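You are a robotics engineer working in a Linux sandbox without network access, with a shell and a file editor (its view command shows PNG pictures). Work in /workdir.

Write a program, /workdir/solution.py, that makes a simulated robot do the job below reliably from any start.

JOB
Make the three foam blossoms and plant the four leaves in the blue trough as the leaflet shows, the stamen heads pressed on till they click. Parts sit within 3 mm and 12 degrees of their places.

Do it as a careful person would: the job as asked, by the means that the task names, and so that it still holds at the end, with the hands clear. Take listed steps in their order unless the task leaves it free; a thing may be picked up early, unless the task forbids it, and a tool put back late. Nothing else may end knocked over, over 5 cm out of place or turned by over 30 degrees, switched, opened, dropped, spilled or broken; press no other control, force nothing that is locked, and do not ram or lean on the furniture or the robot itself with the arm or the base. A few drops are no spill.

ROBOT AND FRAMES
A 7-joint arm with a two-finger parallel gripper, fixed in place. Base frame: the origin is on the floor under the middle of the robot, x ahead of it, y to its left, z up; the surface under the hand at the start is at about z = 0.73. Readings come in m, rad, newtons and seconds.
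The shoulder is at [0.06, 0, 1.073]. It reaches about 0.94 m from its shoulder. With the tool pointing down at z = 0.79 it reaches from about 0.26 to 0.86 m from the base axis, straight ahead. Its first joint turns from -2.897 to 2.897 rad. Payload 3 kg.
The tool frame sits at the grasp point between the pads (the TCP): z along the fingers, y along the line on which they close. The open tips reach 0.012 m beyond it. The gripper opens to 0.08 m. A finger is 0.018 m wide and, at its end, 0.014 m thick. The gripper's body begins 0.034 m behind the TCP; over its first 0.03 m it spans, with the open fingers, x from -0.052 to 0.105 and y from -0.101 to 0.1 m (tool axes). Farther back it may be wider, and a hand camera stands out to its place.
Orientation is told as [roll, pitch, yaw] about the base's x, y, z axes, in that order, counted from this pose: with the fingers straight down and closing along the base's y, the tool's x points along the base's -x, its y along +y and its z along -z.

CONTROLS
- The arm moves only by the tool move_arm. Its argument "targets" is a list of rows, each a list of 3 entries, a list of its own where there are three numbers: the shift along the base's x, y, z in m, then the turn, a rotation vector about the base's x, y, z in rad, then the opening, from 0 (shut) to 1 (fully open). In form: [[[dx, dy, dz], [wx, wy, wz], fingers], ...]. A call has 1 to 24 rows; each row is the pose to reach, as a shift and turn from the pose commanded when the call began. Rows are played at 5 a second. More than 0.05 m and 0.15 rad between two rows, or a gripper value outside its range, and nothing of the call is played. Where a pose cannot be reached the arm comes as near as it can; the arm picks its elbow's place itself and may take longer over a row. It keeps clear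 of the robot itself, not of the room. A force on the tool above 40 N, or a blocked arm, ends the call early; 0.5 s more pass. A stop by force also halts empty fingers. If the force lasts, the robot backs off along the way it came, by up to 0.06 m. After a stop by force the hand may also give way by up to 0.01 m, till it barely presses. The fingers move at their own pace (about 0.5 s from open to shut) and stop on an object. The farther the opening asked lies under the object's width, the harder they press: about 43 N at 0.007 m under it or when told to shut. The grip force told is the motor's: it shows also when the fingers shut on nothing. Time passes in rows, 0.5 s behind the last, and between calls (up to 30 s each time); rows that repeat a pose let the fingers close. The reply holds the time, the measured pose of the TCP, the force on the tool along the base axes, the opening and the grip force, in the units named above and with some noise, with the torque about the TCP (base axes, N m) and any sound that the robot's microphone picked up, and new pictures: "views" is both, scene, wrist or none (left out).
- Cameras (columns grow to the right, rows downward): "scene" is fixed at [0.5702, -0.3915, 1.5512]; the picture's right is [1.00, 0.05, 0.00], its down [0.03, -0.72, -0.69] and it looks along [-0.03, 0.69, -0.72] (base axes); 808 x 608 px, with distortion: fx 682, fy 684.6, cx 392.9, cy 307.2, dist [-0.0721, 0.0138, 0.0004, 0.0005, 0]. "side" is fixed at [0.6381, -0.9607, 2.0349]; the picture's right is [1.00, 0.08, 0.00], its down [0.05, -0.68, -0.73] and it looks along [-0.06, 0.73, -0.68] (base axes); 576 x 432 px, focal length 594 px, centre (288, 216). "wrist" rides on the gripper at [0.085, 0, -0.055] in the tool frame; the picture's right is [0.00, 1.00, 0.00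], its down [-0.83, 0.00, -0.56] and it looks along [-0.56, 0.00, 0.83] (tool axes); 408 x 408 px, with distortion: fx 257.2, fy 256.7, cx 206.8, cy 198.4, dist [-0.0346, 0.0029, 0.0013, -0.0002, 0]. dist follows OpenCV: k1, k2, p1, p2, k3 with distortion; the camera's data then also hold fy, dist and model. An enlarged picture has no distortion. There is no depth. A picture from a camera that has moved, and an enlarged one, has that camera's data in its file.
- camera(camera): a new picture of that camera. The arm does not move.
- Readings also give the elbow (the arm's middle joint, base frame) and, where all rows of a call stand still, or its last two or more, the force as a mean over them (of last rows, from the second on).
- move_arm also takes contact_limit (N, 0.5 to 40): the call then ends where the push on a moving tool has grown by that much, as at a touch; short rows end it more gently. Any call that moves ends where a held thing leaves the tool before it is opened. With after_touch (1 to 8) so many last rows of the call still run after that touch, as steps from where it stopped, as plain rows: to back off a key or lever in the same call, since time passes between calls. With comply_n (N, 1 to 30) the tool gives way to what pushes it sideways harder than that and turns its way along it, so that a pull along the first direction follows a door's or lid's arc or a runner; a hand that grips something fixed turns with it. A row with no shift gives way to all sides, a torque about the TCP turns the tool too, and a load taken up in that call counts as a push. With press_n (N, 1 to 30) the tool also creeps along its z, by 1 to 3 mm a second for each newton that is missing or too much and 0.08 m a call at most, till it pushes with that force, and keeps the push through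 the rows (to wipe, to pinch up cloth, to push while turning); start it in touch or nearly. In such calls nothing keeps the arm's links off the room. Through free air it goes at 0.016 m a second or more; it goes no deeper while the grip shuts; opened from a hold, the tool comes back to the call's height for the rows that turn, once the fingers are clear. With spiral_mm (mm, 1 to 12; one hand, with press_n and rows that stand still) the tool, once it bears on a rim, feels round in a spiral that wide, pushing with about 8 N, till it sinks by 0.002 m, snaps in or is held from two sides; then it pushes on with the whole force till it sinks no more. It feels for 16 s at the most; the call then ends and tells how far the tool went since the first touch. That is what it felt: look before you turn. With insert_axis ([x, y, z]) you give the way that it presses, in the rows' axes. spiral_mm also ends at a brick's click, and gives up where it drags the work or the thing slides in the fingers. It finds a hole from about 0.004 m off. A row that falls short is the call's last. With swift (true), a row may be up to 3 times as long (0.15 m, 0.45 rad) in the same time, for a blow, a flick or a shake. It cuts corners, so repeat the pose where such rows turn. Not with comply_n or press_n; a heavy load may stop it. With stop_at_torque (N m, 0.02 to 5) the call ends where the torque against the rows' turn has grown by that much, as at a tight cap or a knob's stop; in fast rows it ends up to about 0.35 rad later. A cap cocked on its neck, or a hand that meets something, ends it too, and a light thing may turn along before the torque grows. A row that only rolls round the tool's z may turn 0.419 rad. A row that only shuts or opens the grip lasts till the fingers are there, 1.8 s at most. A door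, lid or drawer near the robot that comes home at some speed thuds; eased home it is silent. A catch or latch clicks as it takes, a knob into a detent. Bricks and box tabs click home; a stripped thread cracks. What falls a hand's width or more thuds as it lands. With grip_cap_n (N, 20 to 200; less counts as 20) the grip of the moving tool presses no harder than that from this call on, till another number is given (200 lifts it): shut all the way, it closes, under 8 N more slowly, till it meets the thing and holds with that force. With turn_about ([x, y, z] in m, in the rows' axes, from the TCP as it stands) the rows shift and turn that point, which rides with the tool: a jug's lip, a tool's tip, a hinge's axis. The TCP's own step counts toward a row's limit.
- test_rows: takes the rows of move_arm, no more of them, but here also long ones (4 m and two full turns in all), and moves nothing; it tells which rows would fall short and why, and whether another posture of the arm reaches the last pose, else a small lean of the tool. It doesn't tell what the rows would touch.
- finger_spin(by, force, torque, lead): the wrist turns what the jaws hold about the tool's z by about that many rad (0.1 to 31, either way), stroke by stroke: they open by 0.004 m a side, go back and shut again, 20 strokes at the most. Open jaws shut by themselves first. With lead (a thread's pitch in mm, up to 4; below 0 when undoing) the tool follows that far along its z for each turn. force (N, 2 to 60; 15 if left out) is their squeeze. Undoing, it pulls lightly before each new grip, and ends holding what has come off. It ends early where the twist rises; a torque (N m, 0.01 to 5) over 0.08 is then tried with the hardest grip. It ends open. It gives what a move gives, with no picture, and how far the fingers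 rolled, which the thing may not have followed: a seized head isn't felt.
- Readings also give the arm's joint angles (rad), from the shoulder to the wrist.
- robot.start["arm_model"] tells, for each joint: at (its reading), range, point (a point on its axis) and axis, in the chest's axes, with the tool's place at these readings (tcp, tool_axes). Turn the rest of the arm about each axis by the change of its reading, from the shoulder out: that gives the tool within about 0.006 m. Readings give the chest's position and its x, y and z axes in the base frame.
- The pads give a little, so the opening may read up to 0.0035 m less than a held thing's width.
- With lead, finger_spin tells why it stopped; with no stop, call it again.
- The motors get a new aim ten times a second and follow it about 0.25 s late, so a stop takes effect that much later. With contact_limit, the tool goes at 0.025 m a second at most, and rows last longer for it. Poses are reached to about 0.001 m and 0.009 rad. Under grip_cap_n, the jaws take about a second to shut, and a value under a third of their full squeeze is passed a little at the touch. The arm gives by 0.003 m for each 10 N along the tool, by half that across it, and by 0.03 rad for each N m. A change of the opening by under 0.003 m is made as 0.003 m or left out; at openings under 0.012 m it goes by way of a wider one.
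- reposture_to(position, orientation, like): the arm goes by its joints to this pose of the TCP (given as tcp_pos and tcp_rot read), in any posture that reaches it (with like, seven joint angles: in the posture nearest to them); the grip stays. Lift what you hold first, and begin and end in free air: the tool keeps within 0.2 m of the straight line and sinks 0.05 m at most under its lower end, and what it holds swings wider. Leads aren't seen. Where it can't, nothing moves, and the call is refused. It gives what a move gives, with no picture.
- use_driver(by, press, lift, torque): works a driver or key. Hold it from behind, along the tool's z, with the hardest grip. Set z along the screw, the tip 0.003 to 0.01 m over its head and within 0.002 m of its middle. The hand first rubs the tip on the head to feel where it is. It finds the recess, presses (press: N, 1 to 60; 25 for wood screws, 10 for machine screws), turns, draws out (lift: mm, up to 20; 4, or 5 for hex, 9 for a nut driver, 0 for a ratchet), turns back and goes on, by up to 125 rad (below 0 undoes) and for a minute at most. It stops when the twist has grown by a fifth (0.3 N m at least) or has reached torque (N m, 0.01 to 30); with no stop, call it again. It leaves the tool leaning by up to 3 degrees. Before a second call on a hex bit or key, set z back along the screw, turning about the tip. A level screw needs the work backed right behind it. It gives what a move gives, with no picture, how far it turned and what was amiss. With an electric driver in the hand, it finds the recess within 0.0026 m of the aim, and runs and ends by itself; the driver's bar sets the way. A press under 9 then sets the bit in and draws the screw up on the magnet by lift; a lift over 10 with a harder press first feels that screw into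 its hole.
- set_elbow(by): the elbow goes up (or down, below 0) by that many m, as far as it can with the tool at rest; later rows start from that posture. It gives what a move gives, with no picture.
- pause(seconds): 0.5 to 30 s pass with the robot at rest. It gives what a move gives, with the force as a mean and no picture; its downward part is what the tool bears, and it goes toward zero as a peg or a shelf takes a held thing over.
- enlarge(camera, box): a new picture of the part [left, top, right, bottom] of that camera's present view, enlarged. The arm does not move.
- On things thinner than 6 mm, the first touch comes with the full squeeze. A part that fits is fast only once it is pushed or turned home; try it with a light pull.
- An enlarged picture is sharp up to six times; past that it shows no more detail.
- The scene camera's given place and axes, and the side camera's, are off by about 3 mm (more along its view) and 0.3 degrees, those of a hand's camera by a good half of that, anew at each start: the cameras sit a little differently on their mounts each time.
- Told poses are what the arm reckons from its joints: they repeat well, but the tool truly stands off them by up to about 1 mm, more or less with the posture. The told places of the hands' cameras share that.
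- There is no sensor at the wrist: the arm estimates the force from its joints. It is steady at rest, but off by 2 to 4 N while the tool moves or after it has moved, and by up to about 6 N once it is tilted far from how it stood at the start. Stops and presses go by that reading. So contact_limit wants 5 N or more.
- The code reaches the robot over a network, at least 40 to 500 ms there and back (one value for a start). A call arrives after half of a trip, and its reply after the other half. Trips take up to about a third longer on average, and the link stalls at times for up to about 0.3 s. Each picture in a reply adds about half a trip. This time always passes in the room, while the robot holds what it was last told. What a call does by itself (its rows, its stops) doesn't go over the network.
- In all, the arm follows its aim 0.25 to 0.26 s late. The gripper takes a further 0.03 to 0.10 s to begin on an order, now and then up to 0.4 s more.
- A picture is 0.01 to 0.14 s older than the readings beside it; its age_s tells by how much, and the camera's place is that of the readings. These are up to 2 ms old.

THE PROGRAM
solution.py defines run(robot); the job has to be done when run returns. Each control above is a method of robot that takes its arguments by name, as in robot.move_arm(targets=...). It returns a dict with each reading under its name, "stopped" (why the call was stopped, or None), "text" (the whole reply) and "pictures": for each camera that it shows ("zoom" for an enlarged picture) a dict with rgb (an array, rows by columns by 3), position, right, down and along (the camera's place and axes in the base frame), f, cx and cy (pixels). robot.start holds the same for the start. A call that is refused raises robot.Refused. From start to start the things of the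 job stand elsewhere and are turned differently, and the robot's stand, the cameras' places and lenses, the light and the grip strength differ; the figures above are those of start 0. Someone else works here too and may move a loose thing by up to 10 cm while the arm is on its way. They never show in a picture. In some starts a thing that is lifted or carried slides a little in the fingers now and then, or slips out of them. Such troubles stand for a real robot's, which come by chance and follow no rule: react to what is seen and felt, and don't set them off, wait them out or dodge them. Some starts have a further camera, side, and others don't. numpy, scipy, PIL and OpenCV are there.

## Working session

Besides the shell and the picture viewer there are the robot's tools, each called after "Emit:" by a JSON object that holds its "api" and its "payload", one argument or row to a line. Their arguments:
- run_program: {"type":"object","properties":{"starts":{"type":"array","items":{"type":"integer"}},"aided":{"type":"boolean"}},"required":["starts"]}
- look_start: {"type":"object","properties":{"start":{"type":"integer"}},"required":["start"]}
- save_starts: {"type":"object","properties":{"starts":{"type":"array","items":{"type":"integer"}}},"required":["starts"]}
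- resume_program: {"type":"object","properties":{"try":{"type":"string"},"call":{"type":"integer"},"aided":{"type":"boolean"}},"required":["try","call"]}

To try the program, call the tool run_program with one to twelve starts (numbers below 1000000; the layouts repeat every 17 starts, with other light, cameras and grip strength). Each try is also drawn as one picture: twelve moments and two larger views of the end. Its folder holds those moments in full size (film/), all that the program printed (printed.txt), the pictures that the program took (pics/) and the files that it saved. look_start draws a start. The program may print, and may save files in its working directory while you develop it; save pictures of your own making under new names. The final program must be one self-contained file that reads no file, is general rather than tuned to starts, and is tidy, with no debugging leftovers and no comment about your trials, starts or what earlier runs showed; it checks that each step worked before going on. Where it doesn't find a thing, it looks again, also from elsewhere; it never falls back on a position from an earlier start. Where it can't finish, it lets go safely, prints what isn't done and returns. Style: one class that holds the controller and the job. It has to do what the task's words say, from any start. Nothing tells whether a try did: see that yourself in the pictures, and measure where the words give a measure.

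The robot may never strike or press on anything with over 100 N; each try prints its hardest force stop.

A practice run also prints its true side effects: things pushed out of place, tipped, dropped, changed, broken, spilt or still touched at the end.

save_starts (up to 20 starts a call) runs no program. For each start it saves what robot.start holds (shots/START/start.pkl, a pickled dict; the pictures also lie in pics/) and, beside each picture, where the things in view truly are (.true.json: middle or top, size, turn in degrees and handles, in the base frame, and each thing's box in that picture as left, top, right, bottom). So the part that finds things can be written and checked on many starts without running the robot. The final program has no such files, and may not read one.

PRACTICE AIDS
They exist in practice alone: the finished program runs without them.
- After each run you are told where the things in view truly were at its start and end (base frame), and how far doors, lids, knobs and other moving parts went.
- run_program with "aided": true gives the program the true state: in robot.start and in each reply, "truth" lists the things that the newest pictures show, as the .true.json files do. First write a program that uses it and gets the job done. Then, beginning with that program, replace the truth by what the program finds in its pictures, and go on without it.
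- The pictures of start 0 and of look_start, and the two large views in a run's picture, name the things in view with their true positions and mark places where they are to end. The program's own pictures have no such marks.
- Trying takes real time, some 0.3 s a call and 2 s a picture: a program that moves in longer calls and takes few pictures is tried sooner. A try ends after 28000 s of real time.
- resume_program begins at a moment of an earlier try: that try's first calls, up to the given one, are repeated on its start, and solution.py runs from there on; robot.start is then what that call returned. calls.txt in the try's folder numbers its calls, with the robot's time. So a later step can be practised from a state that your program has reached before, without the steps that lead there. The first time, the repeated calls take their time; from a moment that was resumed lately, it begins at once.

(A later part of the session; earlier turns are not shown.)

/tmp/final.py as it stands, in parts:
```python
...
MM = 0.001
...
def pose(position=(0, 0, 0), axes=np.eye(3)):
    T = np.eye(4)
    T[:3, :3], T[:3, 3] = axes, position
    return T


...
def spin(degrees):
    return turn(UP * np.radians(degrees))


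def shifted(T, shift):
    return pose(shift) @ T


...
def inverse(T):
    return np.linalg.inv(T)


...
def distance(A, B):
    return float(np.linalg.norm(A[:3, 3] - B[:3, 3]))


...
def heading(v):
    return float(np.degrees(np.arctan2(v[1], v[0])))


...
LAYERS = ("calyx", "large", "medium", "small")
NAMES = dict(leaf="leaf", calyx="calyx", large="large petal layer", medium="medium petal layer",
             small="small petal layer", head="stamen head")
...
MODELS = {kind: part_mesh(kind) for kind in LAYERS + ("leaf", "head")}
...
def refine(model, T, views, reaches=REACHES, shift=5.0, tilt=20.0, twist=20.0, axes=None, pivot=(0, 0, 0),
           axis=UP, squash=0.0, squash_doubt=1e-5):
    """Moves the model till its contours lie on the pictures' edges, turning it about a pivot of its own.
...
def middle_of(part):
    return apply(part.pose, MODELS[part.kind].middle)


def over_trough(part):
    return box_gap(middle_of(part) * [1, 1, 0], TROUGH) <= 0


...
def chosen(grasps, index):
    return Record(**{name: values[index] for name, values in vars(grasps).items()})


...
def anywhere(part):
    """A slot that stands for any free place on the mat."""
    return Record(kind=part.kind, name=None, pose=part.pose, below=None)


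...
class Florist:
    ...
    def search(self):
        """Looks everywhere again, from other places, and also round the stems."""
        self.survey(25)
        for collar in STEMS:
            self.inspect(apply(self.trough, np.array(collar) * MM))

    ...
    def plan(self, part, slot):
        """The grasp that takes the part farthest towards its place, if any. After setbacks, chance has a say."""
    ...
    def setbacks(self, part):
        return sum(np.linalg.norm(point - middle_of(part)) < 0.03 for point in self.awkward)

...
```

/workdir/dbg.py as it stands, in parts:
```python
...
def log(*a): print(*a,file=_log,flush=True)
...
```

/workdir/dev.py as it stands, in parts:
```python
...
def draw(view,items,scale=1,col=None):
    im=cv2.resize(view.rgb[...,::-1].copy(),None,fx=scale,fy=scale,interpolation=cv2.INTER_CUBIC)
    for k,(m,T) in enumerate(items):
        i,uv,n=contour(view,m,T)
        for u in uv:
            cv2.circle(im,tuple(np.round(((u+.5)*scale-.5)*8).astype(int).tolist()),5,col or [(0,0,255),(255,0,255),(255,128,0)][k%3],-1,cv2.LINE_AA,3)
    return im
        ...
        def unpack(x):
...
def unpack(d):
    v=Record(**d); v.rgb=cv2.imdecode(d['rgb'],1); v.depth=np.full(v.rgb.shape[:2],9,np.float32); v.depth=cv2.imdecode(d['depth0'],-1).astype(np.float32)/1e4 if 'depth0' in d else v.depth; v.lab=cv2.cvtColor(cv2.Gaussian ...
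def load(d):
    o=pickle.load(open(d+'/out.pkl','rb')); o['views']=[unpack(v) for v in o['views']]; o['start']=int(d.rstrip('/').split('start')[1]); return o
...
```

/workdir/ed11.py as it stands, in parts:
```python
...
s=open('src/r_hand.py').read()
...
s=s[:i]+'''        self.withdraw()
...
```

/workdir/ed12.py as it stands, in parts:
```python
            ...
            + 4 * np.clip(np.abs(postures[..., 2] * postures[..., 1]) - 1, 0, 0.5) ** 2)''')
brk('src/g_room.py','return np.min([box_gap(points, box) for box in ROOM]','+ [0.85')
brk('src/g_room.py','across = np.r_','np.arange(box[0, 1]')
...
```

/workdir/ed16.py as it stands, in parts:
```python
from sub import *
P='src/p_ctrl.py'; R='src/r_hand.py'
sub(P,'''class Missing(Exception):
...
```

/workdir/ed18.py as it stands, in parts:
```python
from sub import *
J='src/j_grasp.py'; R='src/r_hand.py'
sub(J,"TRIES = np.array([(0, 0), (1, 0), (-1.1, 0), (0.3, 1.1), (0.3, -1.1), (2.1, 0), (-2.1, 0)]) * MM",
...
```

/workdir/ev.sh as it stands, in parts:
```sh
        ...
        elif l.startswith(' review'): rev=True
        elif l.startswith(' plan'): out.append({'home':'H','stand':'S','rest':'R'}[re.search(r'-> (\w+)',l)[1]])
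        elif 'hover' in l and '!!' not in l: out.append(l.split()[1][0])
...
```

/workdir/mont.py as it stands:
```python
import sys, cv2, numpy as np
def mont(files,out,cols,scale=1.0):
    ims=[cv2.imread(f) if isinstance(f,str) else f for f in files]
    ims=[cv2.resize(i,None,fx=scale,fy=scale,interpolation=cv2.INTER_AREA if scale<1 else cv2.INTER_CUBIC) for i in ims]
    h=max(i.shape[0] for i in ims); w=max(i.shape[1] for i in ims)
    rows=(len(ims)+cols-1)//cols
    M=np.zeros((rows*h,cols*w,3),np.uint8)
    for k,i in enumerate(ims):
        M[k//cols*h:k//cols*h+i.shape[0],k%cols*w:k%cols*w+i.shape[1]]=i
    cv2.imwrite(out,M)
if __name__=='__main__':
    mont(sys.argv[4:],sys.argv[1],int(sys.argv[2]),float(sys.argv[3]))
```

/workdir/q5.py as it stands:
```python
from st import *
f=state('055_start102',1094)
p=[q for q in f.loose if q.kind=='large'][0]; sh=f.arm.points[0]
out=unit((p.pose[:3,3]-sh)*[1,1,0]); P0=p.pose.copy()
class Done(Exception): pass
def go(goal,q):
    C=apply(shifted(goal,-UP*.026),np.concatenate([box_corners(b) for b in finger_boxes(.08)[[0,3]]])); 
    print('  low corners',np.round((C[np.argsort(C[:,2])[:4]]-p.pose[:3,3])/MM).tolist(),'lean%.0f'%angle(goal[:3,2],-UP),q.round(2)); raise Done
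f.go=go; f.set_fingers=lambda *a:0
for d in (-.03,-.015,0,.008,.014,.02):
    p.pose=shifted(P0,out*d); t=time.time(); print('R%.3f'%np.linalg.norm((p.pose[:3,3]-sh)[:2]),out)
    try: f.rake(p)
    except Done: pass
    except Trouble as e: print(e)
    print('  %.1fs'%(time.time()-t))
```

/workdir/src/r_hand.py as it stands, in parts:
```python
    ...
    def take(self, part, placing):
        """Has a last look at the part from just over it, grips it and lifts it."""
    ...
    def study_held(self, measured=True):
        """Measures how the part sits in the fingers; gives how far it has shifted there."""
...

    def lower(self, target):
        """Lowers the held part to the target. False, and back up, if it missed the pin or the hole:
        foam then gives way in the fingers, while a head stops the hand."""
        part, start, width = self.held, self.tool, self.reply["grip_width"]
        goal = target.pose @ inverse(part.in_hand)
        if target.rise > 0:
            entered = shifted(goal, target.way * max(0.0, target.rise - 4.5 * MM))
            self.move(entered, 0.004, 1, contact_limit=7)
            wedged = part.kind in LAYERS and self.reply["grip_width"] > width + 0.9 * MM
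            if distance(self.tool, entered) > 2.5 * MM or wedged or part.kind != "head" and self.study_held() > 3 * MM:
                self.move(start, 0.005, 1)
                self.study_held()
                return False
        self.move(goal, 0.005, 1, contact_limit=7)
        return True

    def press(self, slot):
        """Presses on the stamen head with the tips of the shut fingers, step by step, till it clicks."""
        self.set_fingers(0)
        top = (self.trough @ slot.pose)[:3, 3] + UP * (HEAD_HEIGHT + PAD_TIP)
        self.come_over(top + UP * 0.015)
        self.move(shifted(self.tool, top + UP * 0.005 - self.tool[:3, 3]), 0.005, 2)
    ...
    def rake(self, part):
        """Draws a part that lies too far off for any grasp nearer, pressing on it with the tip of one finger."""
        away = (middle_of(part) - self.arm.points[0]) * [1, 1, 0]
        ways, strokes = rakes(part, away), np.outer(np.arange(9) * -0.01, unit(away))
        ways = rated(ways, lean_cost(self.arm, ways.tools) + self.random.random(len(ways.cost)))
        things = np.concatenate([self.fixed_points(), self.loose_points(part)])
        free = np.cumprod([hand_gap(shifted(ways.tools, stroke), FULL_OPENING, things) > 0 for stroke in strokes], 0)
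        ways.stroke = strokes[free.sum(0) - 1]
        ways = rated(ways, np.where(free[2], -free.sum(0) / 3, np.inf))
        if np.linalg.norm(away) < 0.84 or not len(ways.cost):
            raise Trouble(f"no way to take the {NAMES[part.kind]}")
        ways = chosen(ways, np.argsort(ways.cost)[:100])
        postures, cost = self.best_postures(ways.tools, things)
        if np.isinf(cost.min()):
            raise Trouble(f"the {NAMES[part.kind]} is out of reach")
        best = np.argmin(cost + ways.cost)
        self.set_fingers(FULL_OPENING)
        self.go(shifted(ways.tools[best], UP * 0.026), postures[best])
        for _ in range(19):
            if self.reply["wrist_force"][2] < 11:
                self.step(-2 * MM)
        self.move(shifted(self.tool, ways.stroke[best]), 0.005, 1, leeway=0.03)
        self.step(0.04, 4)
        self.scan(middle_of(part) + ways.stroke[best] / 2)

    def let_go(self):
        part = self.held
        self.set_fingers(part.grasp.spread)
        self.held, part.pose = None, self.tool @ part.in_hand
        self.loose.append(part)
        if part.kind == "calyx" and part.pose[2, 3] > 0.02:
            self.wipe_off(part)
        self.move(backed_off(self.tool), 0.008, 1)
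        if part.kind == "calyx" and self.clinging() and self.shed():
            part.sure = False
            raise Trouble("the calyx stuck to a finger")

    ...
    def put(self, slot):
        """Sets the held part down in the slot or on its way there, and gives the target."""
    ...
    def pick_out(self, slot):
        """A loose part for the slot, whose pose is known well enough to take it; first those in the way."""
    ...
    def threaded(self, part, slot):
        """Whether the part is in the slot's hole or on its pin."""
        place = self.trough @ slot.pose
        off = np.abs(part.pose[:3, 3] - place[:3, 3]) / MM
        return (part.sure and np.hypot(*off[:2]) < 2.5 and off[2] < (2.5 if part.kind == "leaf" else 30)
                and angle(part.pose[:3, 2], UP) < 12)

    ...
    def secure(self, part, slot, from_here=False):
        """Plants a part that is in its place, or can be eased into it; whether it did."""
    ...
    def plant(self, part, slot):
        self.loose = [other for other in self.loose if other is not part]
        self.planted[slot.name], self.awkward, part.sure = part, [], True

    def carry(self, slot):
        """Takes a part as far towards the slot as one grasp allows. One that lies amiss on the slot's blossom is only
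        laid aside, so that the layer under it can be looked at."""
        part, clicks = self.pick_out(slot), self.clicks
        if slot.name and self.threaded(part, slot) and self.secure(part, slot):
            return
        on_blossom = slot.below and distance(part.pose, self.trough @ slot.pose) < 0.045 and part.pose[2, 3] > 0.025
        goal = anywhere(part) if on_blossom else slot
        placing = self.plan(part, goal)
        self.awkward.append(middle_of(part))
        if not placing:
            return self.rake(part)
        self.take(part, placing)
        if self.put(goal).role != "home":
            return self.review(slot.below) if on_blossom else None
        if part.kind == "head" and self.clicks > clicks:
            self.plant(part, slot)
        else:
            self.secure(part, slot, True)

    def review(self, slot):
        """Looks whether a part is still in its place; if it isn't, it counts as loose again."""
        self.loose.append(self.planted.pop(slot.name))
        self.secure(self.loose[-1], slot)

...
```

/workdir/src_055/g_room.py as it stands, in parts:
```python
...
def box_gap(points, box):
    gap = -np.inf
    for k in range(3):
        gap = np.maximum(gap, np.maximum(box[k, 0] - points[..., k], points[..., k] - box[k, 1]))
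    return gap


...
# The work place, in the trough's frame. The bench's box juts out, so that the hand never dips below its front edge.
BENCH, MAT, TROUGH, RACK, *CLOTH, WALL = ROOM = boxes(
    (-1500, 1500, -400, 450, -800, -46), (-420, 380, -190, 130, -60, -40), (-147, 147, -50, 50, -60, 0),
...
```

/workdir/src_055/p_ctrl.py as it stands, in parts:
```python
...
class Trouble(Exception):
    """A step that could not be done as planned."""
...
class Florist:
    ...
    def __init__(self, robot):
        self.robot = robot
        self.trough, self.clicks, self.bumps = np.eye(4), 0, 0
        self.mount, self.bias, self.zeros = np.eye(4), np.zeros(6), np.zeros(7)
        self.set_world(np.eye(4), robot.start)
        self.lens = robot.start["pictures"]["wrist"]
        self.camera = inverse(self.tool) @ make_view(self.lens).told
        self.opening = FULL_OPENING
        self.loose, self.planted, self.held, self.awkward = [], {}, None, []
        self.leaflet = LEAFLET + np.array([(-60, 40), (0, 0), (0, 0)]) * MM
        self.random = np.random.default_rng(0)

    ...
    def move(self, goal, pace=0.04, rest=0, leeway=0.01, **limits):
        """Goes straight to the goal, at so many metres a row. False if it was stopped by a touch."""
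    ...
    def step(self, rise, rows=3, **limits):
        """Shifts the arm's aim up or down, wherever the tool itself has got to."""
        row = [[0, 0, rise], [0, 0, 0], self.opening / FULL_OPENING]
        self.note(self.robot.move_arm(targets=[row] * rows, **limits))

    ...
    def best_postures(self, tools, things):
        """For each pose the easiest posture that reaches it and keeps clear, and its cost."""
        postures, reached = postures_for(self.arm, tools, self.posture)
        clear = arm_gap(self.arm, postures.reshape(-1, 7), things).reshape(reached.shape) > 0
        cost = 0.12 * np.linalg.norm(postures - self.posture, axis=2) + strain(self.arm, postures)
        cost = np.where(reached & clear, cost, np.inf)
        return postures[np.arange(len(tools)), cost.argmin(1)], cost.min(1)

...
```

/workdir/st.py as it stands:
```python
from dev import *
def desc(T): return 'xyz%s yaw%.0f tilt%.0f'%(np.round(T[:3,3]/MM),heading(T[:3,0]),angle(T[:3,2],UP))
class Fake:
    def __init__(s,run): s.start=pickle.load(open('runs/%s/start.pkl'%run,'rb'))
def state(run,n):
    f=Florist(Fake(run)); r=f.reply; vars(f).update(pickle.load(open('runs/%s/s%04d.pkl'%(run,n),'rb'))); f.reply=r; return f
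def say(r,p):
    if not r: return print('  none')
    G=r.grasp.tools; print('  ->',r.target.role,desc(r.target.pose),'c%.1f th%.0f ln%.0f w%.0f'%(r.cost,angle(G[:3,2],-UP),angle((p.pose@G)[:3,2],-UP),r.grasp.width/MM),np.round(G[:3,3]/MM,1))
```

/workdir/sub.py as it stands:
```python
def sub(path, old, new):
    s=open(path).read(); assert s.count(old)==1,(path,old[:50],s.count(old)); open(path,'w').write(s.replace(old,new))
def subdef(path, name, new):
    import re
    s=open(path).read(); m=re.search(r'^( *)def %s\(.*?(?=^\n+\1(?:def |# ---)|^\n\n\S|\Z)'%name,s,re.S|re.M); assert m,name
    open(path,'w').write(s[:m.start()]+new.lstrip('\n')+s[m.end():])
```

```bash
cd /workdir && sed -i "s/elif l.startswith(' plan'): out/elif l.startswith(' plan none'): out.append('N')\n        elif 'RAKED' in l: out.append('<rake>')\n        elif l.startswith(' plan'): out/" ev.sh && sh ev.sh 061_start112 | cut -c1-900; grep -n -A14 "plan none" runs/061_start112/log.txt | cut -c1-200 | head -40; python3 mont.py /tmp/m.png 4 0.9 runs/061_start105/d09[6-9].jpg runs/061_start105/d10[0-1].jpg runs/061_start105/d10[45].jpg
```

```text
061_start112 V le4#102:N<rake>,Ss,(bad 0.9 a5.4/160)Hh= le3#238:R^r,S^sms,Hh= le2#387:Ss,Hh= le1#471:S^s,(bad 1.2 a5.5/51)<51.5>=.... + + ca3#655:H^h=... la1#716:H[is not where it ],Hh= + la3#802:Rh=... me1#852:Hhmh(bad 5.0 a4.0/1),Rr.,Hh= + +... + sm2#1080:R^h= sm3#1112:H^h=... he1#1162:R^r,H^h=!P he2#1256:Hhmh=!P he3#1330:Rr,Hh=2.2/1/0!P.... END 19 #1447 t
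5: plan none 1.1s xyz[218.9 114.4 -33.9] yaw-85.8 tilt90.3
6- look1 3.4s [222.  83. -25.] leaf[273  79] leaf[228  92] head[232 -32] head[380   2] ['d014']
7-  RAKED 4.4s xyz[218.9 114.4 -33.9] yaw-85.8 tilt90.3 #141 t223 tcp[187.5  63.  150.6] ln34 w80.1 g0.1 F[ 0.8  0.5 -1.3]
8-== leaf 4 cpu51 real346 #141 t223 tcp[187.5  63.  150.6] ln34 w80.1 g0.1 F[ 0.8  0.5 -1.3]
9- look2 2.9s [ 205. -171.  -39.] leaf[ 206 -172] ['d015', 'd016']
10- plan 0.6s xyz[ 217.9 -153.6  -26.9] yaw-120.6 tilt42.6 -> stand xyz[-125.   -30.     0.5] yaw20.0 tilt0.0 c5.1 G [-8.6  1.5 20.8] th30 ln13 w12
11-  grip #164 t263 tcp[ 211.5 -158.3   -4.5] ln13 w6.3 g21.1 F[-0.3 -0.4  0. ]
12-  held moved1.6 [-3.7 -0.  23.6] xyz[ 218.3 -152.6   18.5] yaw-123.4 tilt42.8 fit0.88 n2 sq0.37 d017 #168 t268 tcp[ 211.2 -158.    40.8] ln13 w6.3 g20.8 F[-0.4 -0.1 -2.6]
13-  held moved2.3 [-2.6 -0.  24.2] xyz[123.1 -29.1  25.2] yaw160.6 tilt4.6 fit0.87 n43 sq0.38 d018 #174 t276 tcp[131.9 -33.8  47.2] ln30 w6.3 g20.9 F[ 0.9  1.3 -1.6]
14-  held moved0.6 [-2.9 -0.  24.2] xyz[125.4 -30.3  25.1] yaw160.1 tilt1.3 fit0.83 n1 sq0.38 d019 #177 t280 tcp[132.4 -33.4  48.2] ln25 w6.3 g20.4 F[ 0.1  1.2 -1.4]
15-  slack [ 0.1 -0.  -0.1] fit0.98
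16-  hover stand xyz[125.1 -30.    0.4] yaw160.0 tilt0.0
17-  held moved0.5 [-3.1 -0.  24.1] xyz[125.  -30.3  11.5] yaw160.7 tilt0.6 fit0.88 n60 sq0.39 d020 #182 t285 tcp[132.  -34.2  34.2] ln27 w6.3 g21.6 F[-0.1  1.3 -1. ]
18-  lower True #183 t288 tcp[132.  -34.3  23.2] ln26 w5.9 g20.4 F[-0.3  0.3 -1.7]
19-== leaf 4 cpu59 real431 #185 t292 tcp[146.  -41.2  54.3] ln26 w21.0 g0.2 F[ 0.1  0.1 -1.5]
```

View /tmp/m.png

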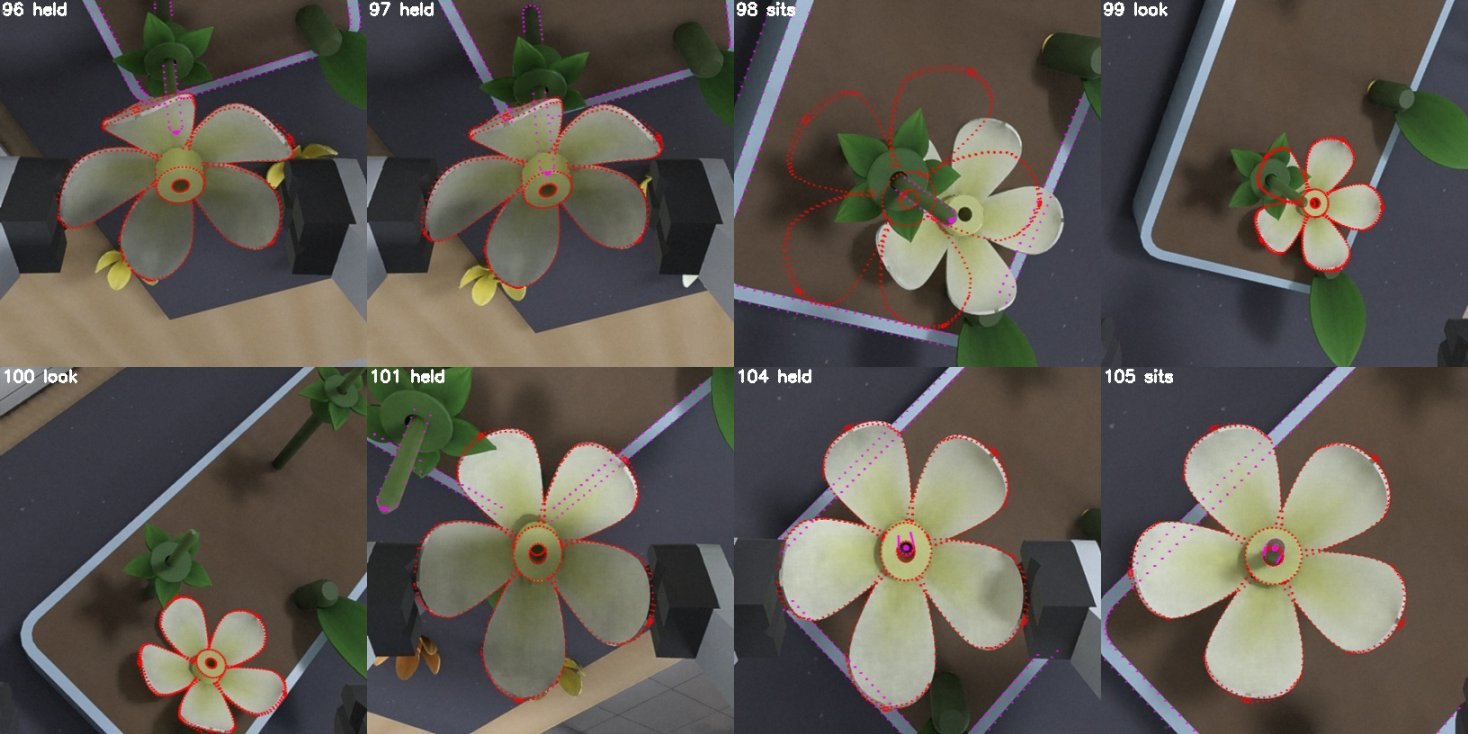

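```bash
cd /workdir && export OMP_NUM_THREADS=1 OPENBLAS_NUM_THREADS=1; grep -n "def unpack\|def load" dev.py st.py chk42.py off.py | head; python3 - <<'E'
import glob,re,collections
rows=[]
for f in sorted(glob.glob('runs/0[456]*/log.txt')):
    r=f.split('/')[1]
    if r[:3] not in('043','044','052','055','061'): continue
    L=open(f).read().split('\n'); kind=None
    for i,l in enumerate(L):
        if l.startswith('=='): kind=l[3:8]
        if l.startswith('  hover home') and kind in('calyx','large','mediu','small'):
            j=i+1; mv=None
            while j<len(L) and not L[j].startswith(('  lower','==')):
                m=re.match(r'  held moved([\d.]+).*tilt([\d.]+)',L[j])
                if m and mv is None: mv=(float(m[1]),float(m[2]))
                j+=1
            if j<len(L) and L[j].startswith('  lower True') and mv:
                g=float(re.search(r' g([\d.]+)',L[j])[1]); k=j+1
                while k<len(L) and not re.search('SITS|sits badly|^==',L[k]): k+=1
                m=re.search(r'd([\d.]+) a([\d.]+)/([\d.]+).*fit([\d.]+)',L[k])
                if m: rows.append((kind,mv[0],mv[1],g,float(m[1]),float(m[3]),float(m[4]),r,i))
print(len(rows))
import numpy as np
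for lo,hi in((0,.5),(.5,1),(1,1.5),(1.5,2),(2,2.5),(2.5,3.1)):
    S=[x for x in rows if lo<=x[1]<hi]; print(lo,hi,len(S),'fell',sum(x[6]<.5 for x in S),'twisted>6',sum(x[6]>=.5 and x[5]>6 for x in S),'high',sum(x[6]>=.5 and x[4]>2.3 for x in S))
for x in rows:
    if x[6]<.5: print(x)
E
```

```text
dev.py:33:        def unpack(x):
dev.py:63:def unpack(d):
dev.py:65:def load(d):
600
0 0.5 128 fell 1 twisted>6 2 high 0
0.5 1 127 fell 0 twisted>6 1 high 0
1 1.5 106 fell 1 twisted>6 0 high 1
1.5 2 96 fell 0 twisted>6 3 high 0
2 2.5 86 fell 1 twisted>6 7 high 1
2.5 3.1 57 fell 2 twisted>6 4 high 0
('large', 1.1, 1.6, 1.1, 8.6, 1.1, 0.32, '043_start64', 268)
('large', 2.9, 5.9, 1.3, 6.9, 1.3, 0.23, '055_start102', 284)
('large', 2.1, 4.5, 0.4, 3.6, 0.8, 0.18, '061_start105', 198)
('mediu', 2.8, 3.8, 0.1, 5.0, 1.3, 0.22, '061_start112', 239)
('small', 0.3, 0.5, 2.1, 2.9, 0.4, 0.39, '061_start114', 246)
```

```bash
cd /workdir && grep -n "def " dev.py | cut -c1-150; grep -n -A6 "def over_trough\|def lies_flat\|def make_part\|def behind" src/*.py | cut -c1-160
```

```text
6:def vfile(path):
8:def draw(view,items,scale=1,col=None):
15:def shapefit(build,p0,groups,mount=None,fitmount=False,reaches=(12,8,5,4,3,3),fixed=(),posedof=None,viewshift=0,verbose=True,minstr=2.0,prior=1.0):
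20:    def eye(v,m,s): return shifted(v.told@nudged(np.eye(4),m[getattr(v,'run',mk[0])]*1e-3),s[getattr(v,'key',0)]*1e-3)
33:        def unpack(x):
43:        def res(x,sep=False):
62:def pr(p): print({k:round(float(v),2) for k,v in p.items()})
63:def unpack(d):
65:def load(d):
68:def truth(start,world):
src/c_view.py:66:def behind(view, parts):
src/c_view.py-67-    """The view, told which of these parts shows at each pixel (from 1 on) and how far it is."""
src/c_view.py-68-    image = np.full((*view.rgb.shape[:2], 2), (9, 0), np.float32)
src/c_view.py-69-    corners = [apply(part.pose, MODELS[part.kind].vertices)[MODELS[part.kind].faces] for part in parts]
src/c_view.py-70-    owner = np.repeat(np.arange(len(parts)) + 1.0, [len(each) for each in corners])
src/c_view.py-71-    corners = np.concatenate([np.zeros((0, 3, 3))] + corners)
src/c_view.py-72-    uv, far = np.clip(pixels(view, corners), -2000, 3000), np.linalg.norm(corners - view.eye[:3, 3], axis=2).max(1)
--
src/i_search.py:10:def make_part(kind, T, sure, merit=0.0):
src/i_search.py-11-    return Record(kind=kind, pose=T, sure=sure, merit=merit)
src/i_search.py-12-
src/i_search.py-13-
src/i_search.py-14-def part_points(part, T=None):
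src/i_search.py-15-    return apply(part.pose if T is None else T, MODELS[part.kind].hull)
src/i_search.py-16-
--
src/i_search.py:22:def over_trough(part):
src/i_search.py-23-    return box_gap(middle_of(part) * [1, 1, 0], TROUGH) <= 0
src/i_search.py-24-
src/i_search.py-25-
src/i_search.py:26:def lies_flat(part):
src/i_search.py-27-    point = part.pose[:3, 3]
src/i_search.py-28-    return (part.kind in LAYERS and part.sure and angle(part.pose[:3, 2], UP) < 6
src/i_search.py-29-            and abs(point[2] - support_height(point)) < 4 * MM and np.ptp(support_height(part_points(part))) == 0)
src/i_search.py-30-
src/i_search.py-31-
src/i_search.py-32-def grain_at(view, point):
```

```bash
cd /workdir && cp -r src src_061 && cat > e1.py <<'E'
from sub import *
subdef('src/r_hand.py','carry','''
    def carry(self, slot):
        """Takes a part as far towards the slot as one grasp allows. One that lies amiss in the trough is only laid
        aside, as after any mishap a layer is looked at again before it is covered."""
        part, clicks = self.pick_out(slot), self.clicks
        if slot.name and self.threaded(part, slot) and self.secure(part, slot):
            return
        if over_trough(part):
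            self.doubtful = set(self.planted)
        elif slot.below and slot.below.name in self.doubtful:
            return self.review(slot.below)
        goal = anywhere(part) if slot.below and over_trough(part) else slot
        placing = self.plan(part, goal)
        self.awkward.append(middle_of(part))
        if not placing:
            return self.rake(part)
        self.take(part, placing)
        if self.put(goal).role != "home":
            return
        if part.kind == "head" and self.clicks > clicks:
            self.plant(part, slot)
        elif not self.secure(part, slot, True):
            self.doubtful = set(self.planted)
''')
sub('src/r_hand.py','''        self.planted[slot.name], self.awkward, part.sure = part, [], True
''','''        self.planted[slot.name], self.awkward, part.sure = part, [], True
        self.doubtful.discard(slot.name)
''')
sub('src/r_hand.py','''        part = self.held
        self.step(0.03, 4)
''','''        part = self.held
        if box_gap(self.tool[:3, 3] * [1, 1, 0], TROUGH) < 0.05:
            self.doubtful = set(self.planted)
        self.step(0.03, 4)
''')
sub('src/p_ctrl.py','''        self.loose, self.planted, self.held, self.awkward = [], {}, None, []
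''','''        self.loose, self.planted, self.held, self.awkward, self.doubtful = [], {}, None, [], set()
''')
subdef('src/r_hand.py','lower','''
    def lower(self, target):
        """Lowers the held part to the target. False, and back up, if it missed the pin or the hole:
        foam then gives way in the fingers, while a head stops the hand."""
        part, start, width = self.held, self.tool, self.reply["grip_width"]
        goal = target.pose @ inverse(part.in_hand)
        for depth, allowed in ((4.5 * MM, 3 * MM), (8.5 * MM, 1.8 * MM)) if target.rise > 0 else ():
            entered = shifted(goal, target.way * max(0.0, target.rise - depth))
            self.move(entered, 0.004, 1, contact_limit=7)
            wedged = part.kind in LAYERS and self.reply["grip_width"] > width + 0.9 * MM
            blocked = wedged or distance(self.tool, entered) > 2.5 * MM
            slid = 0 if blocked or part.kind == "head" else self.study_held()
            if blocked or slid > allowed:
                self.move(start, 0.005, 1)
                self.study_held()
                return False
            if slid < 1.8 * MM or part.kind == "leaf":
                break
        self.move(goal, 0.005, 1, contact_limit=7)
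        return True
''')
sub('src/r_hand.py','''        away = (middle_of(part) - self.arm.points[0]) * [1, 1, 0]
        ways''','''        away = (middle_of(part) - self.arm.points[0]) * [1, 1, 0]
        if np.linalg.norm(away) < 0.84 or self.setbacks(part) < 3:
            raise Trouble(f"no way to take the {NAMES[part.kind]}")
        ways''')
sub('src/r_hand.py','''        if np.linalg.norm(away) < 0.84 or not len(ways.cost):
            raise Trouble(f"no way to take the {NAMES[part.kind]}")
        ways = chosen(ways, np.argsort(ways.cost)[:100])
        postures, cost = self.best_postures(ways.tools, things)
        if np.isinf(cost.min()):
''','''        ways = chosen(ways, np.argsort(ways.cost)[:100])
        postures, cost = self.best_postures(ways.tools, things) if len(ways.cost) else (None, [])
        if not np.isfinite(cost).any():
''')
sub('src/g_room.py','BENCH, MAT, TROUGH, RACK, *CLOTH, WALL = ROOM','BENCH, MAT, TROUGH, RACK, *CLOTH, WALL = ROOM')
E
python3 e1.py; awk 'length>120' src/*.py; sed -n '/def rake/,/def let_go/p' src/r_hand.py; export OMP_NUM_THREADS=1 OPENBLAS_NUM_THREADS=1;  sed -i 's/^f.go=go/f.setbacks=lambda p:3; f.go=go/; s/(-.03,-.015,0,.008,.014,.02)/(-.03,0,.014,.05,.2)/' q5.py; python3 q5.py
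python3 - <<'E'
from dev import *
for n in ('091','098','099','100','101'):
    v,Ts=pickle.load(open('runs/061_start105/d%s.pkl'%n,'rb')); v=unpack(v)
    b=max((refine(MODELS['calyx'],pose(np.array([-95,22,30])*MM)@spin(y),[v],shift=(1,1,.3),tilt=3,twist=8) for y in(-14,0,14)),key=lambda f:f.fit); print(n,'%.2f'%b.fit,'%.1f'%heading(b.pose[:3,0]))
E
```

```text
    def rake(self, part):
        """Draws a part that lies too far off for any grasp nearer, pressing on it with the tip of one finger."""
        away = (middle_of(part) - self.arm.points[0]) * [1, 1, 0]
        if np.linalg.norm(away) < 0.84 or self.setbacks(part) < 3:
            raise Trouble(f"no way to take the {NAMES[part.kind]}")
        ways, strokes = rakes(part, away), np.outer(np.arange(9) * -0.01, unit(away))
        ways = rated(ways, lean_cost(self.arm, ways.tools) + self.random.random(len(ways.cost)))
        things = np.concatenate([self.fixed_points(), self.loose_points(part)])
        free = np.cumprod([hand_gap(shifted(ways.tools, stroke), FULL_OPENING, things) > 0 for stroke in strokes], 0)
        ways.stroke = strokes[free.sum(0) - 1]
        ways = rated(ways, np.where(free[2], -free.sum(0) / 3, np.inf))
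        ways = chosen(ways, np.argsort(ways.cost)[:100])
        postures, cost = self.best_postures(ways.tools, things) if len(ways.cost) else (None, [])
        if not np.isfinite(cost).any():
            raise Trouble(f"the {NAMES[part.kind]} is out of reach")
        best = np.argmin(cost + ways.cost)
        self.set_fingers(FULL_OPENING)
        self.go(shifted(ways.tools[best], UP * 0.026), postures[best])
        for _ in range(19):
            if self.reply["wrist_force"][2] < 11:
                self.step(-2 * MM)
        self.move(shifted(self.tool, ways.stroke[best]), 0.005, 1, leeway=0.03)
        self.step(0.04, 4)
        self.scan(middle_of(part) + ways.stroke[best] / 2)

    def let_go(self):
R0.886 [-0.4514  0.8923 -0.    ]
  low corners [[-5.0, 0.0, 0.0], [9.0, -1.0, 2.0], [-5.0, 14.0, 11.0], [88.0, -7.0, 11.0]] lean39 [ 1.36  1.43 -0.27  0.75 -0.45  0.53 -2.16]
  0.6s
R0.916 [-0.4514  0.8923 -0.    ]
  low corners [[14.0, -13.0, 0.0], [7.0, -25.0, 2.0], [25.0, -18.0, 12.0], [4.0, -5.0, 13.0]] lean47 [1.25 1.47 0.02 0.66 1.01 0.57 1.87]
  0.2s
R0.930 [-0.4514  0.8923 -0.    ]
the large petal layer is out of reach
  0.0s
R0.966 [-0.4514  0.8923 -0.    ]
the large petal layer is out of reach
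  0.0s
R1.116 [-0.4514  0.8923 -0.    ]
the large petal layer is out of reach
  0.0s
091 0.93 0.7
098 0.94 0.4
099 0.94 0.6
100 0.93 0.8
101 0.81 -4.9
```

```bash
cd /workdir && export OMP_NUM_THREADS=1 OPENBLAS_NUM_THREADS=1; python3 - <<'E'
from dev import *
ims=[]
for n in ('101','102','103','104','105','116','150','157'):
    v,Ts=pickle.load(open('runs/061_start105/d%s.pkl'%n,'rb')); v=unpack(v)
    F=[refine(MODELS['calyx'],pose(np.array([-95,22,30])*MM)@spin(y),[v],shift=(1,1,.3),tilt=3,twist=8) for y in(-28,-14,0,14,28)]
    b=max(F,key=lambda f:f.fit); print(n,[('%.2f'%f.fit,'%.1f'%heading(f.pose[:3,0])) for f in F])
    ims.append(draw(v,[(MODELS['calyx'],pose(np.array([-95,22,30])*MM))]))
mont(ims,'/tmp/m.png',4,.95)
E
```

```text
101 [('0.34', '-13.7'), ('0.81', '-4.9'), ('0.48', '-2.0'), ('0.28', '23.4'), ('0.27', '24.7')]
102 [('0.19', '-20.4'), ('0.22', '-12.4'), ('0.16', '-7.3'), ('0.18', '11.3'), ('0.12', '20.9')]
103 [('0.20', '-32.0'), ('0.23', '-12.4'), ('0.23', '-5.1'), ('0.21', '11.4'), ('0.16', '30.9')]
104 [('0.20', '-29.8'), ('0.19', '-20.5'), ('0.21', '2.2'), ('0.14', '18.4'), ('0.20', '27.3')]
105 [('0.27', '-31.8'), ('0.27', '-15.3'), ('0.36', '0.9'), ('0.27', '15.1'), ('0.27', '28.5')]
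116 [('0.25', '-32.3'), ('0.29', '-20.8'), ('0.32', '0.5'), ('0.26', '20.7'), ('0.27', '27.0')]
150 [('0.00', '-28.0'), ('0.00', '-14.0'), ('0.00', '0.0'), ('0.00', '14.0'), ('0.00', '28.0')]
157 [('0.00', '-28.0'), ('0.00', '-14.0'), ('0.00', '0.0'), ('0.03', '13.5'), ('0.00', '28.0')]
```

View /tmp/m.png

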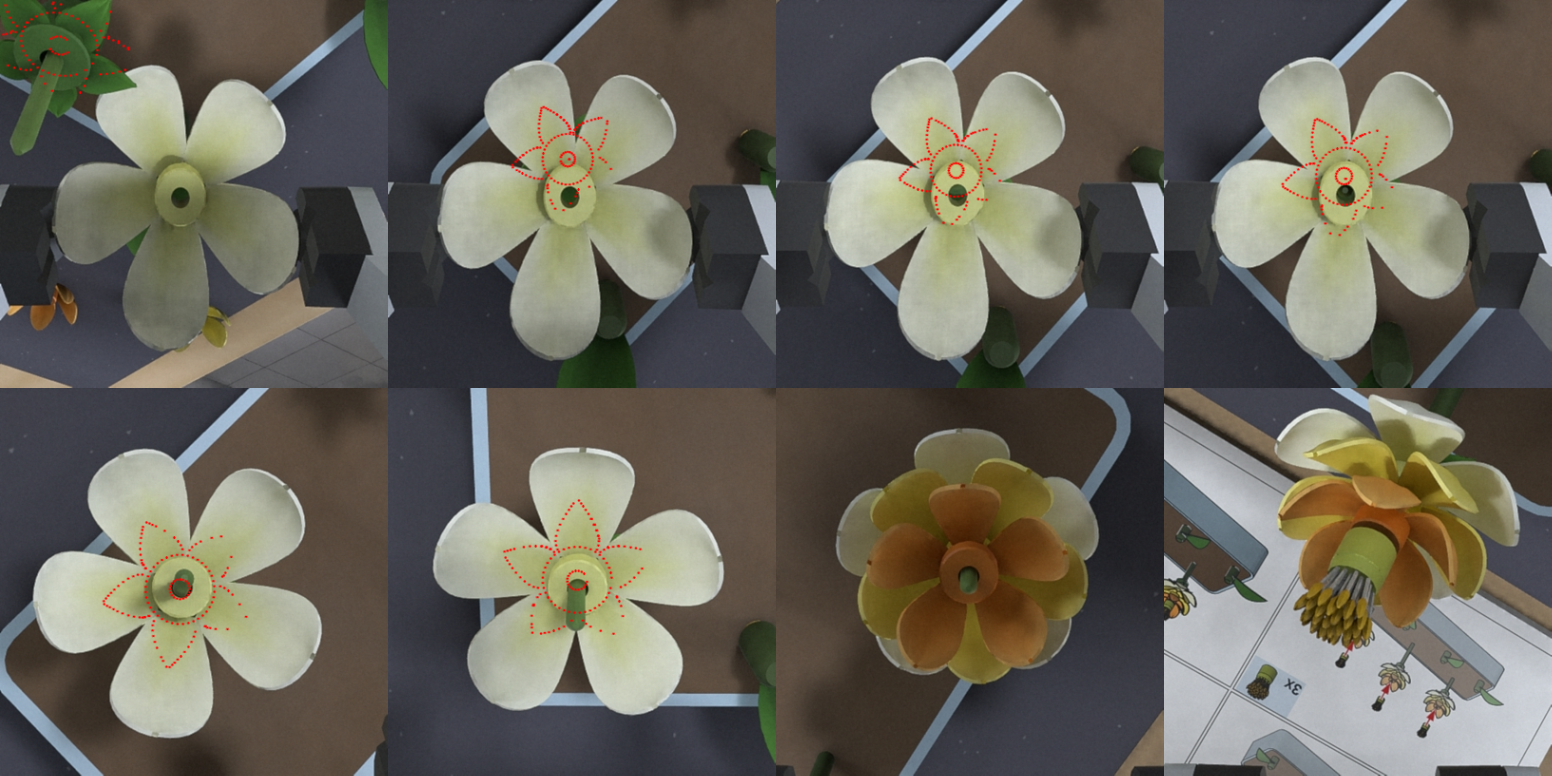

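```bash
cd /workdir && ls && wc -l src/*.py && cat b.sh ev.sh && awk 'length>120' src/*.py | head
```

```text
__pycache__
b.sh
base.py
cal38.pkl
chk1.py
chk10.py
chk11.py
chk12.py
chk13.py
chk14.py
chk15.py
chk16.py
chk17.py
chk18.py
chk19.py
chk2.py
chk20.py
chk21.py
chk22.py
chk23.py
chk24.py
chk25.py
chk26.py
chk27.py
chk28.py
chk29.py
chk3.py
chk30.py
chk31.py
chk32.py
chk33.py
chk34.py
chk35.py
chk36.py
chk37.py
chk38.py
chk39.py
chk4.py
chk40.py
chk41.py
chk42.py
chk43.py
chk44.py
chk5.py
chk6.py
chk7.py
chk8.py
chk9.py
dbg.py
dev.py
e1.py
ed1.py
ed10.py
ed11.py
ed12.py
ed13.py
ed14.py
ed15.py
ed16.py
ed17.py
ed18.py
ed2.py
ed3.py
ed4.py
ed5.py
ed6.py
ed7.py
ed8.py
ed9.py
ev.sh
far.py
fit2.py
fit3.py
fit4.py
fit5.py
fit6.py
fit_trough.py
hand1.py
hd1.py
hd2.py
hd3.py
hd4.py
hd5.py
hd6.py
last.sh
layouts.pkl
lg.sh
mem.py
mk.py
mont.py
off.py
off2.py
off3.py
off4.py
off5.py
pics
q1.py
q2.py
q3.py
q4.py
q5.py
runs
seg.sh
shapes.pkl
shapes2.pkl
shots
solution.py
src
src_032
src_033
src_037
src_038
src_039
src_043
src_044
src_051
src_052
src_055
src_061
st.py
start0
sub.py
t1.py
t2.py
t3.py
t4.py
t5.py
tl.py
trough0.pkl
trough1.pkl
troughs.pkl
tw.py
v
vw1.py
which
xbase.py
   142 src/a_geom.py
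    68 src/b_kit.py
   115 src/c_view.py
    65 src/d_fit.py
    92 src/e_find.py
    71 src/f_arm.py
   141 src/g_room.py
    63 src/h_parts.py
   258 src/i_search.py
   344 src/j_grasp.py
   355 src/p_ctrl.py
    97 src/q_job.py
   500 src/r_hand.py
     4 src/z_run.py
  2315 total
cat src/[a-y]_*.py dbg.py ${1:-t1.py} > solution.py
# events per slot: ev.sh RUN
python3 - "$@" <<'P'
import sys,re
for run in sys.argv[1:]:
    out=[];cur=None;rev=False
    for l in open('runs/%s/log.txt'%run):
        if l.startswith('=='):
            n=re.sub(r' cpu.*','',l[3:].strip()); n=n.replace(' petal layer','').replace(' of blossom ','').replace('stamen ','').replace(' ',''); rev=False
            if n!=cur: out.append(' '+n[:2]+n[-1]+'#'+re.search(r'#(\d+)',l)[1]+':'); cur=n
            else: out.append(',')
        elif l.startswith(' review'): rev=True
        elif l.startswith(' plan none'): out.append('N')
        elif 'RAKED' in l: out.append('<rake>')
        elif l.startswith(' plan'): out.append({'home':'H','stand':'S','rest':'R'}[re.search(r'-> (\w+)',l)[1]])
        elif 'hover' in l and '!!' not in l: out.append(l.split()[1][0])
        elif 'lower False' in l: out.append('m')
        elif l.startswith('  press'): out.append('P')
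        elif l.startswith('  turned'): out.append('<%s%s>'%('' if 'True' in l else 'NO',l.split()[2]))
        elif l.startswith('  tamped'): out.append('<tamp>')
        elif l.startswith('  lifted'): out.append('^')
        elif 'limit at 40' in l: out.append('[40N]')
        elif l.startswith('  wiped'): out.append('<wipe>')
        elif 'snap' in l: out.append('!')
        elif 'SITS' in l:
            d,t,w=map(float,re.search(r'd([\d.]+) a([\d.]+)/([\d.]+)',l).groups())
            out.append(('.' if rev else '=')+('%.1f/%.0f/%.0f'%(d,t,w) if d>2 or t>7.5 or w>4 else ''))
        elif 'sits badly' in l: out.append('(%sbad '%('rev ' if rev else '')+re.search(r' d([\d.]+ a[\d.]+/\d+)',l)[1]+')')
        elif '!!' in l: out.append('['+re.sub(r'the (leaf|calyx|stamen head|\w+ petal layer)','',' '.join(l.split('|')[0].split()[2:])).strip()[:16]+']')
        elif 'TROUGH' in l: out.append('T')
        elif 'thud' in l: out.append('*')
        elif 'REFUSED' in l: out.append('?')
        elif l.startswith('survey'): out.append('V')
        elif l.startswith('GAVE') or l.startswith('END'): out.append(' '+l.strip()[:14])
    s=''.join(out); s=re.sub(r' \w+#\d+:Hh=(P!|!P)?(?=[ .])',lambda m:' +',s)
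    print(run,s)
P
```

```bash
cd /workdir && diff -r src_061 src
```

```text
diff -r src_061/p_ctrl.py src/p_ctrl.py
31c31
<         self.loose, self.planted, self.held, self.awkward = [], {}, None, []
---
>         self.loose, self.planted, self.held, self.awkward, self.doubtful = [], {}, None, [], set()
diff -r src_061/r_hand.py src/r_hand.py
116,117c116,117
<         if target.rise > 0:
<             entered = shifted(goal, target.way * max(0.0, target.rise - 4.5 * MM))
---
>         for depth, allowed in ((4.5 * MM, 3 * MM), (8.5 * MM, 1.8 * MM)) if target.rise > 0 else ():
>             entered = shifted(goal, target.way * max(0.0, target.rise - depth))
120c120,122
<             if distance(self.tool, entered) > 2.5 * MM or wedged or part.kind != "head" and self.study_held() > 3 * MM:
---
>             blocked = wedged or distance(self.tool, entered) > 2.5 * MM
>             slid = 0 if blocked or part.kind == "head" else self.study_held()
>             if blocked or slid > allowed:
123a126,127
>             if slid < 1.8 * MM or part.kind == "leaf":
>                 break
172a177,178
>         if np.linalg.norm(away) < 0.84 or self.setbacks(part) < 3:
>             raise Trouble(f"no way to take the {NAMES[part.kind]}")
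179,180d184
<         if np.linalg.norm(away) < 0.84 or not len(ways.cost):
<             raise Trouble(f"no way to take the {NAMES[part.kind]}")
182,183c186,187
<         postures, cost = self.best_postures(ways.tools, things)
<         if np.isinf(cost.min()):
---
>         postures, cost = self.best_postures(ways.tools, things) if len(ways.cost) else (None, [])
>         if not np.isfinite(cost).any():
272a277,278
>         if box_gap(self.tool[:3, 3] * [1, 1, 0], TROUGH) < 0.05:
>             self.doubtful = set(self.planted)
381a388
>         self.doubtful.discard(slot.name)
384,385c391,392
<         """Takes a part as far towards the slot as one grasp allows. One that lies amiss on the slot's blossom is only
<         laid aside, so that the layer under it can be looked at."""
---
>         """Takes a part as far towards the slot as one grasp allows. One that lies amiss in the trough is only laid
>         aside, as after any mishap a layer is looked at again before it is covered."""
389,390c396,400
<         on_blossom = slot.below and distance(part.pose, self.trough @ slot.pose) < 0.045 and part.pose[2, 3] > 0.025
<         goal = anywhere(part) if on_blossom else slot
---
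>         if over_trough(part):
>             self.doubtful = set(self.planted)
>         elif slot.below and slot.below.name in self.doubtful:
>             return self.review(slot.below)
>         goal = anywhere(part) if slot.below and over_trough(part) else slot
397c407
<             return self.review(slot.below) if on_blossom else None
---
>             return
400,401c410,411
<         else:
<             self.secure(part, slot, True)
---
>         elif not self.secure(part, slot, True):
>             self.doubtful = set(self.planted)
```

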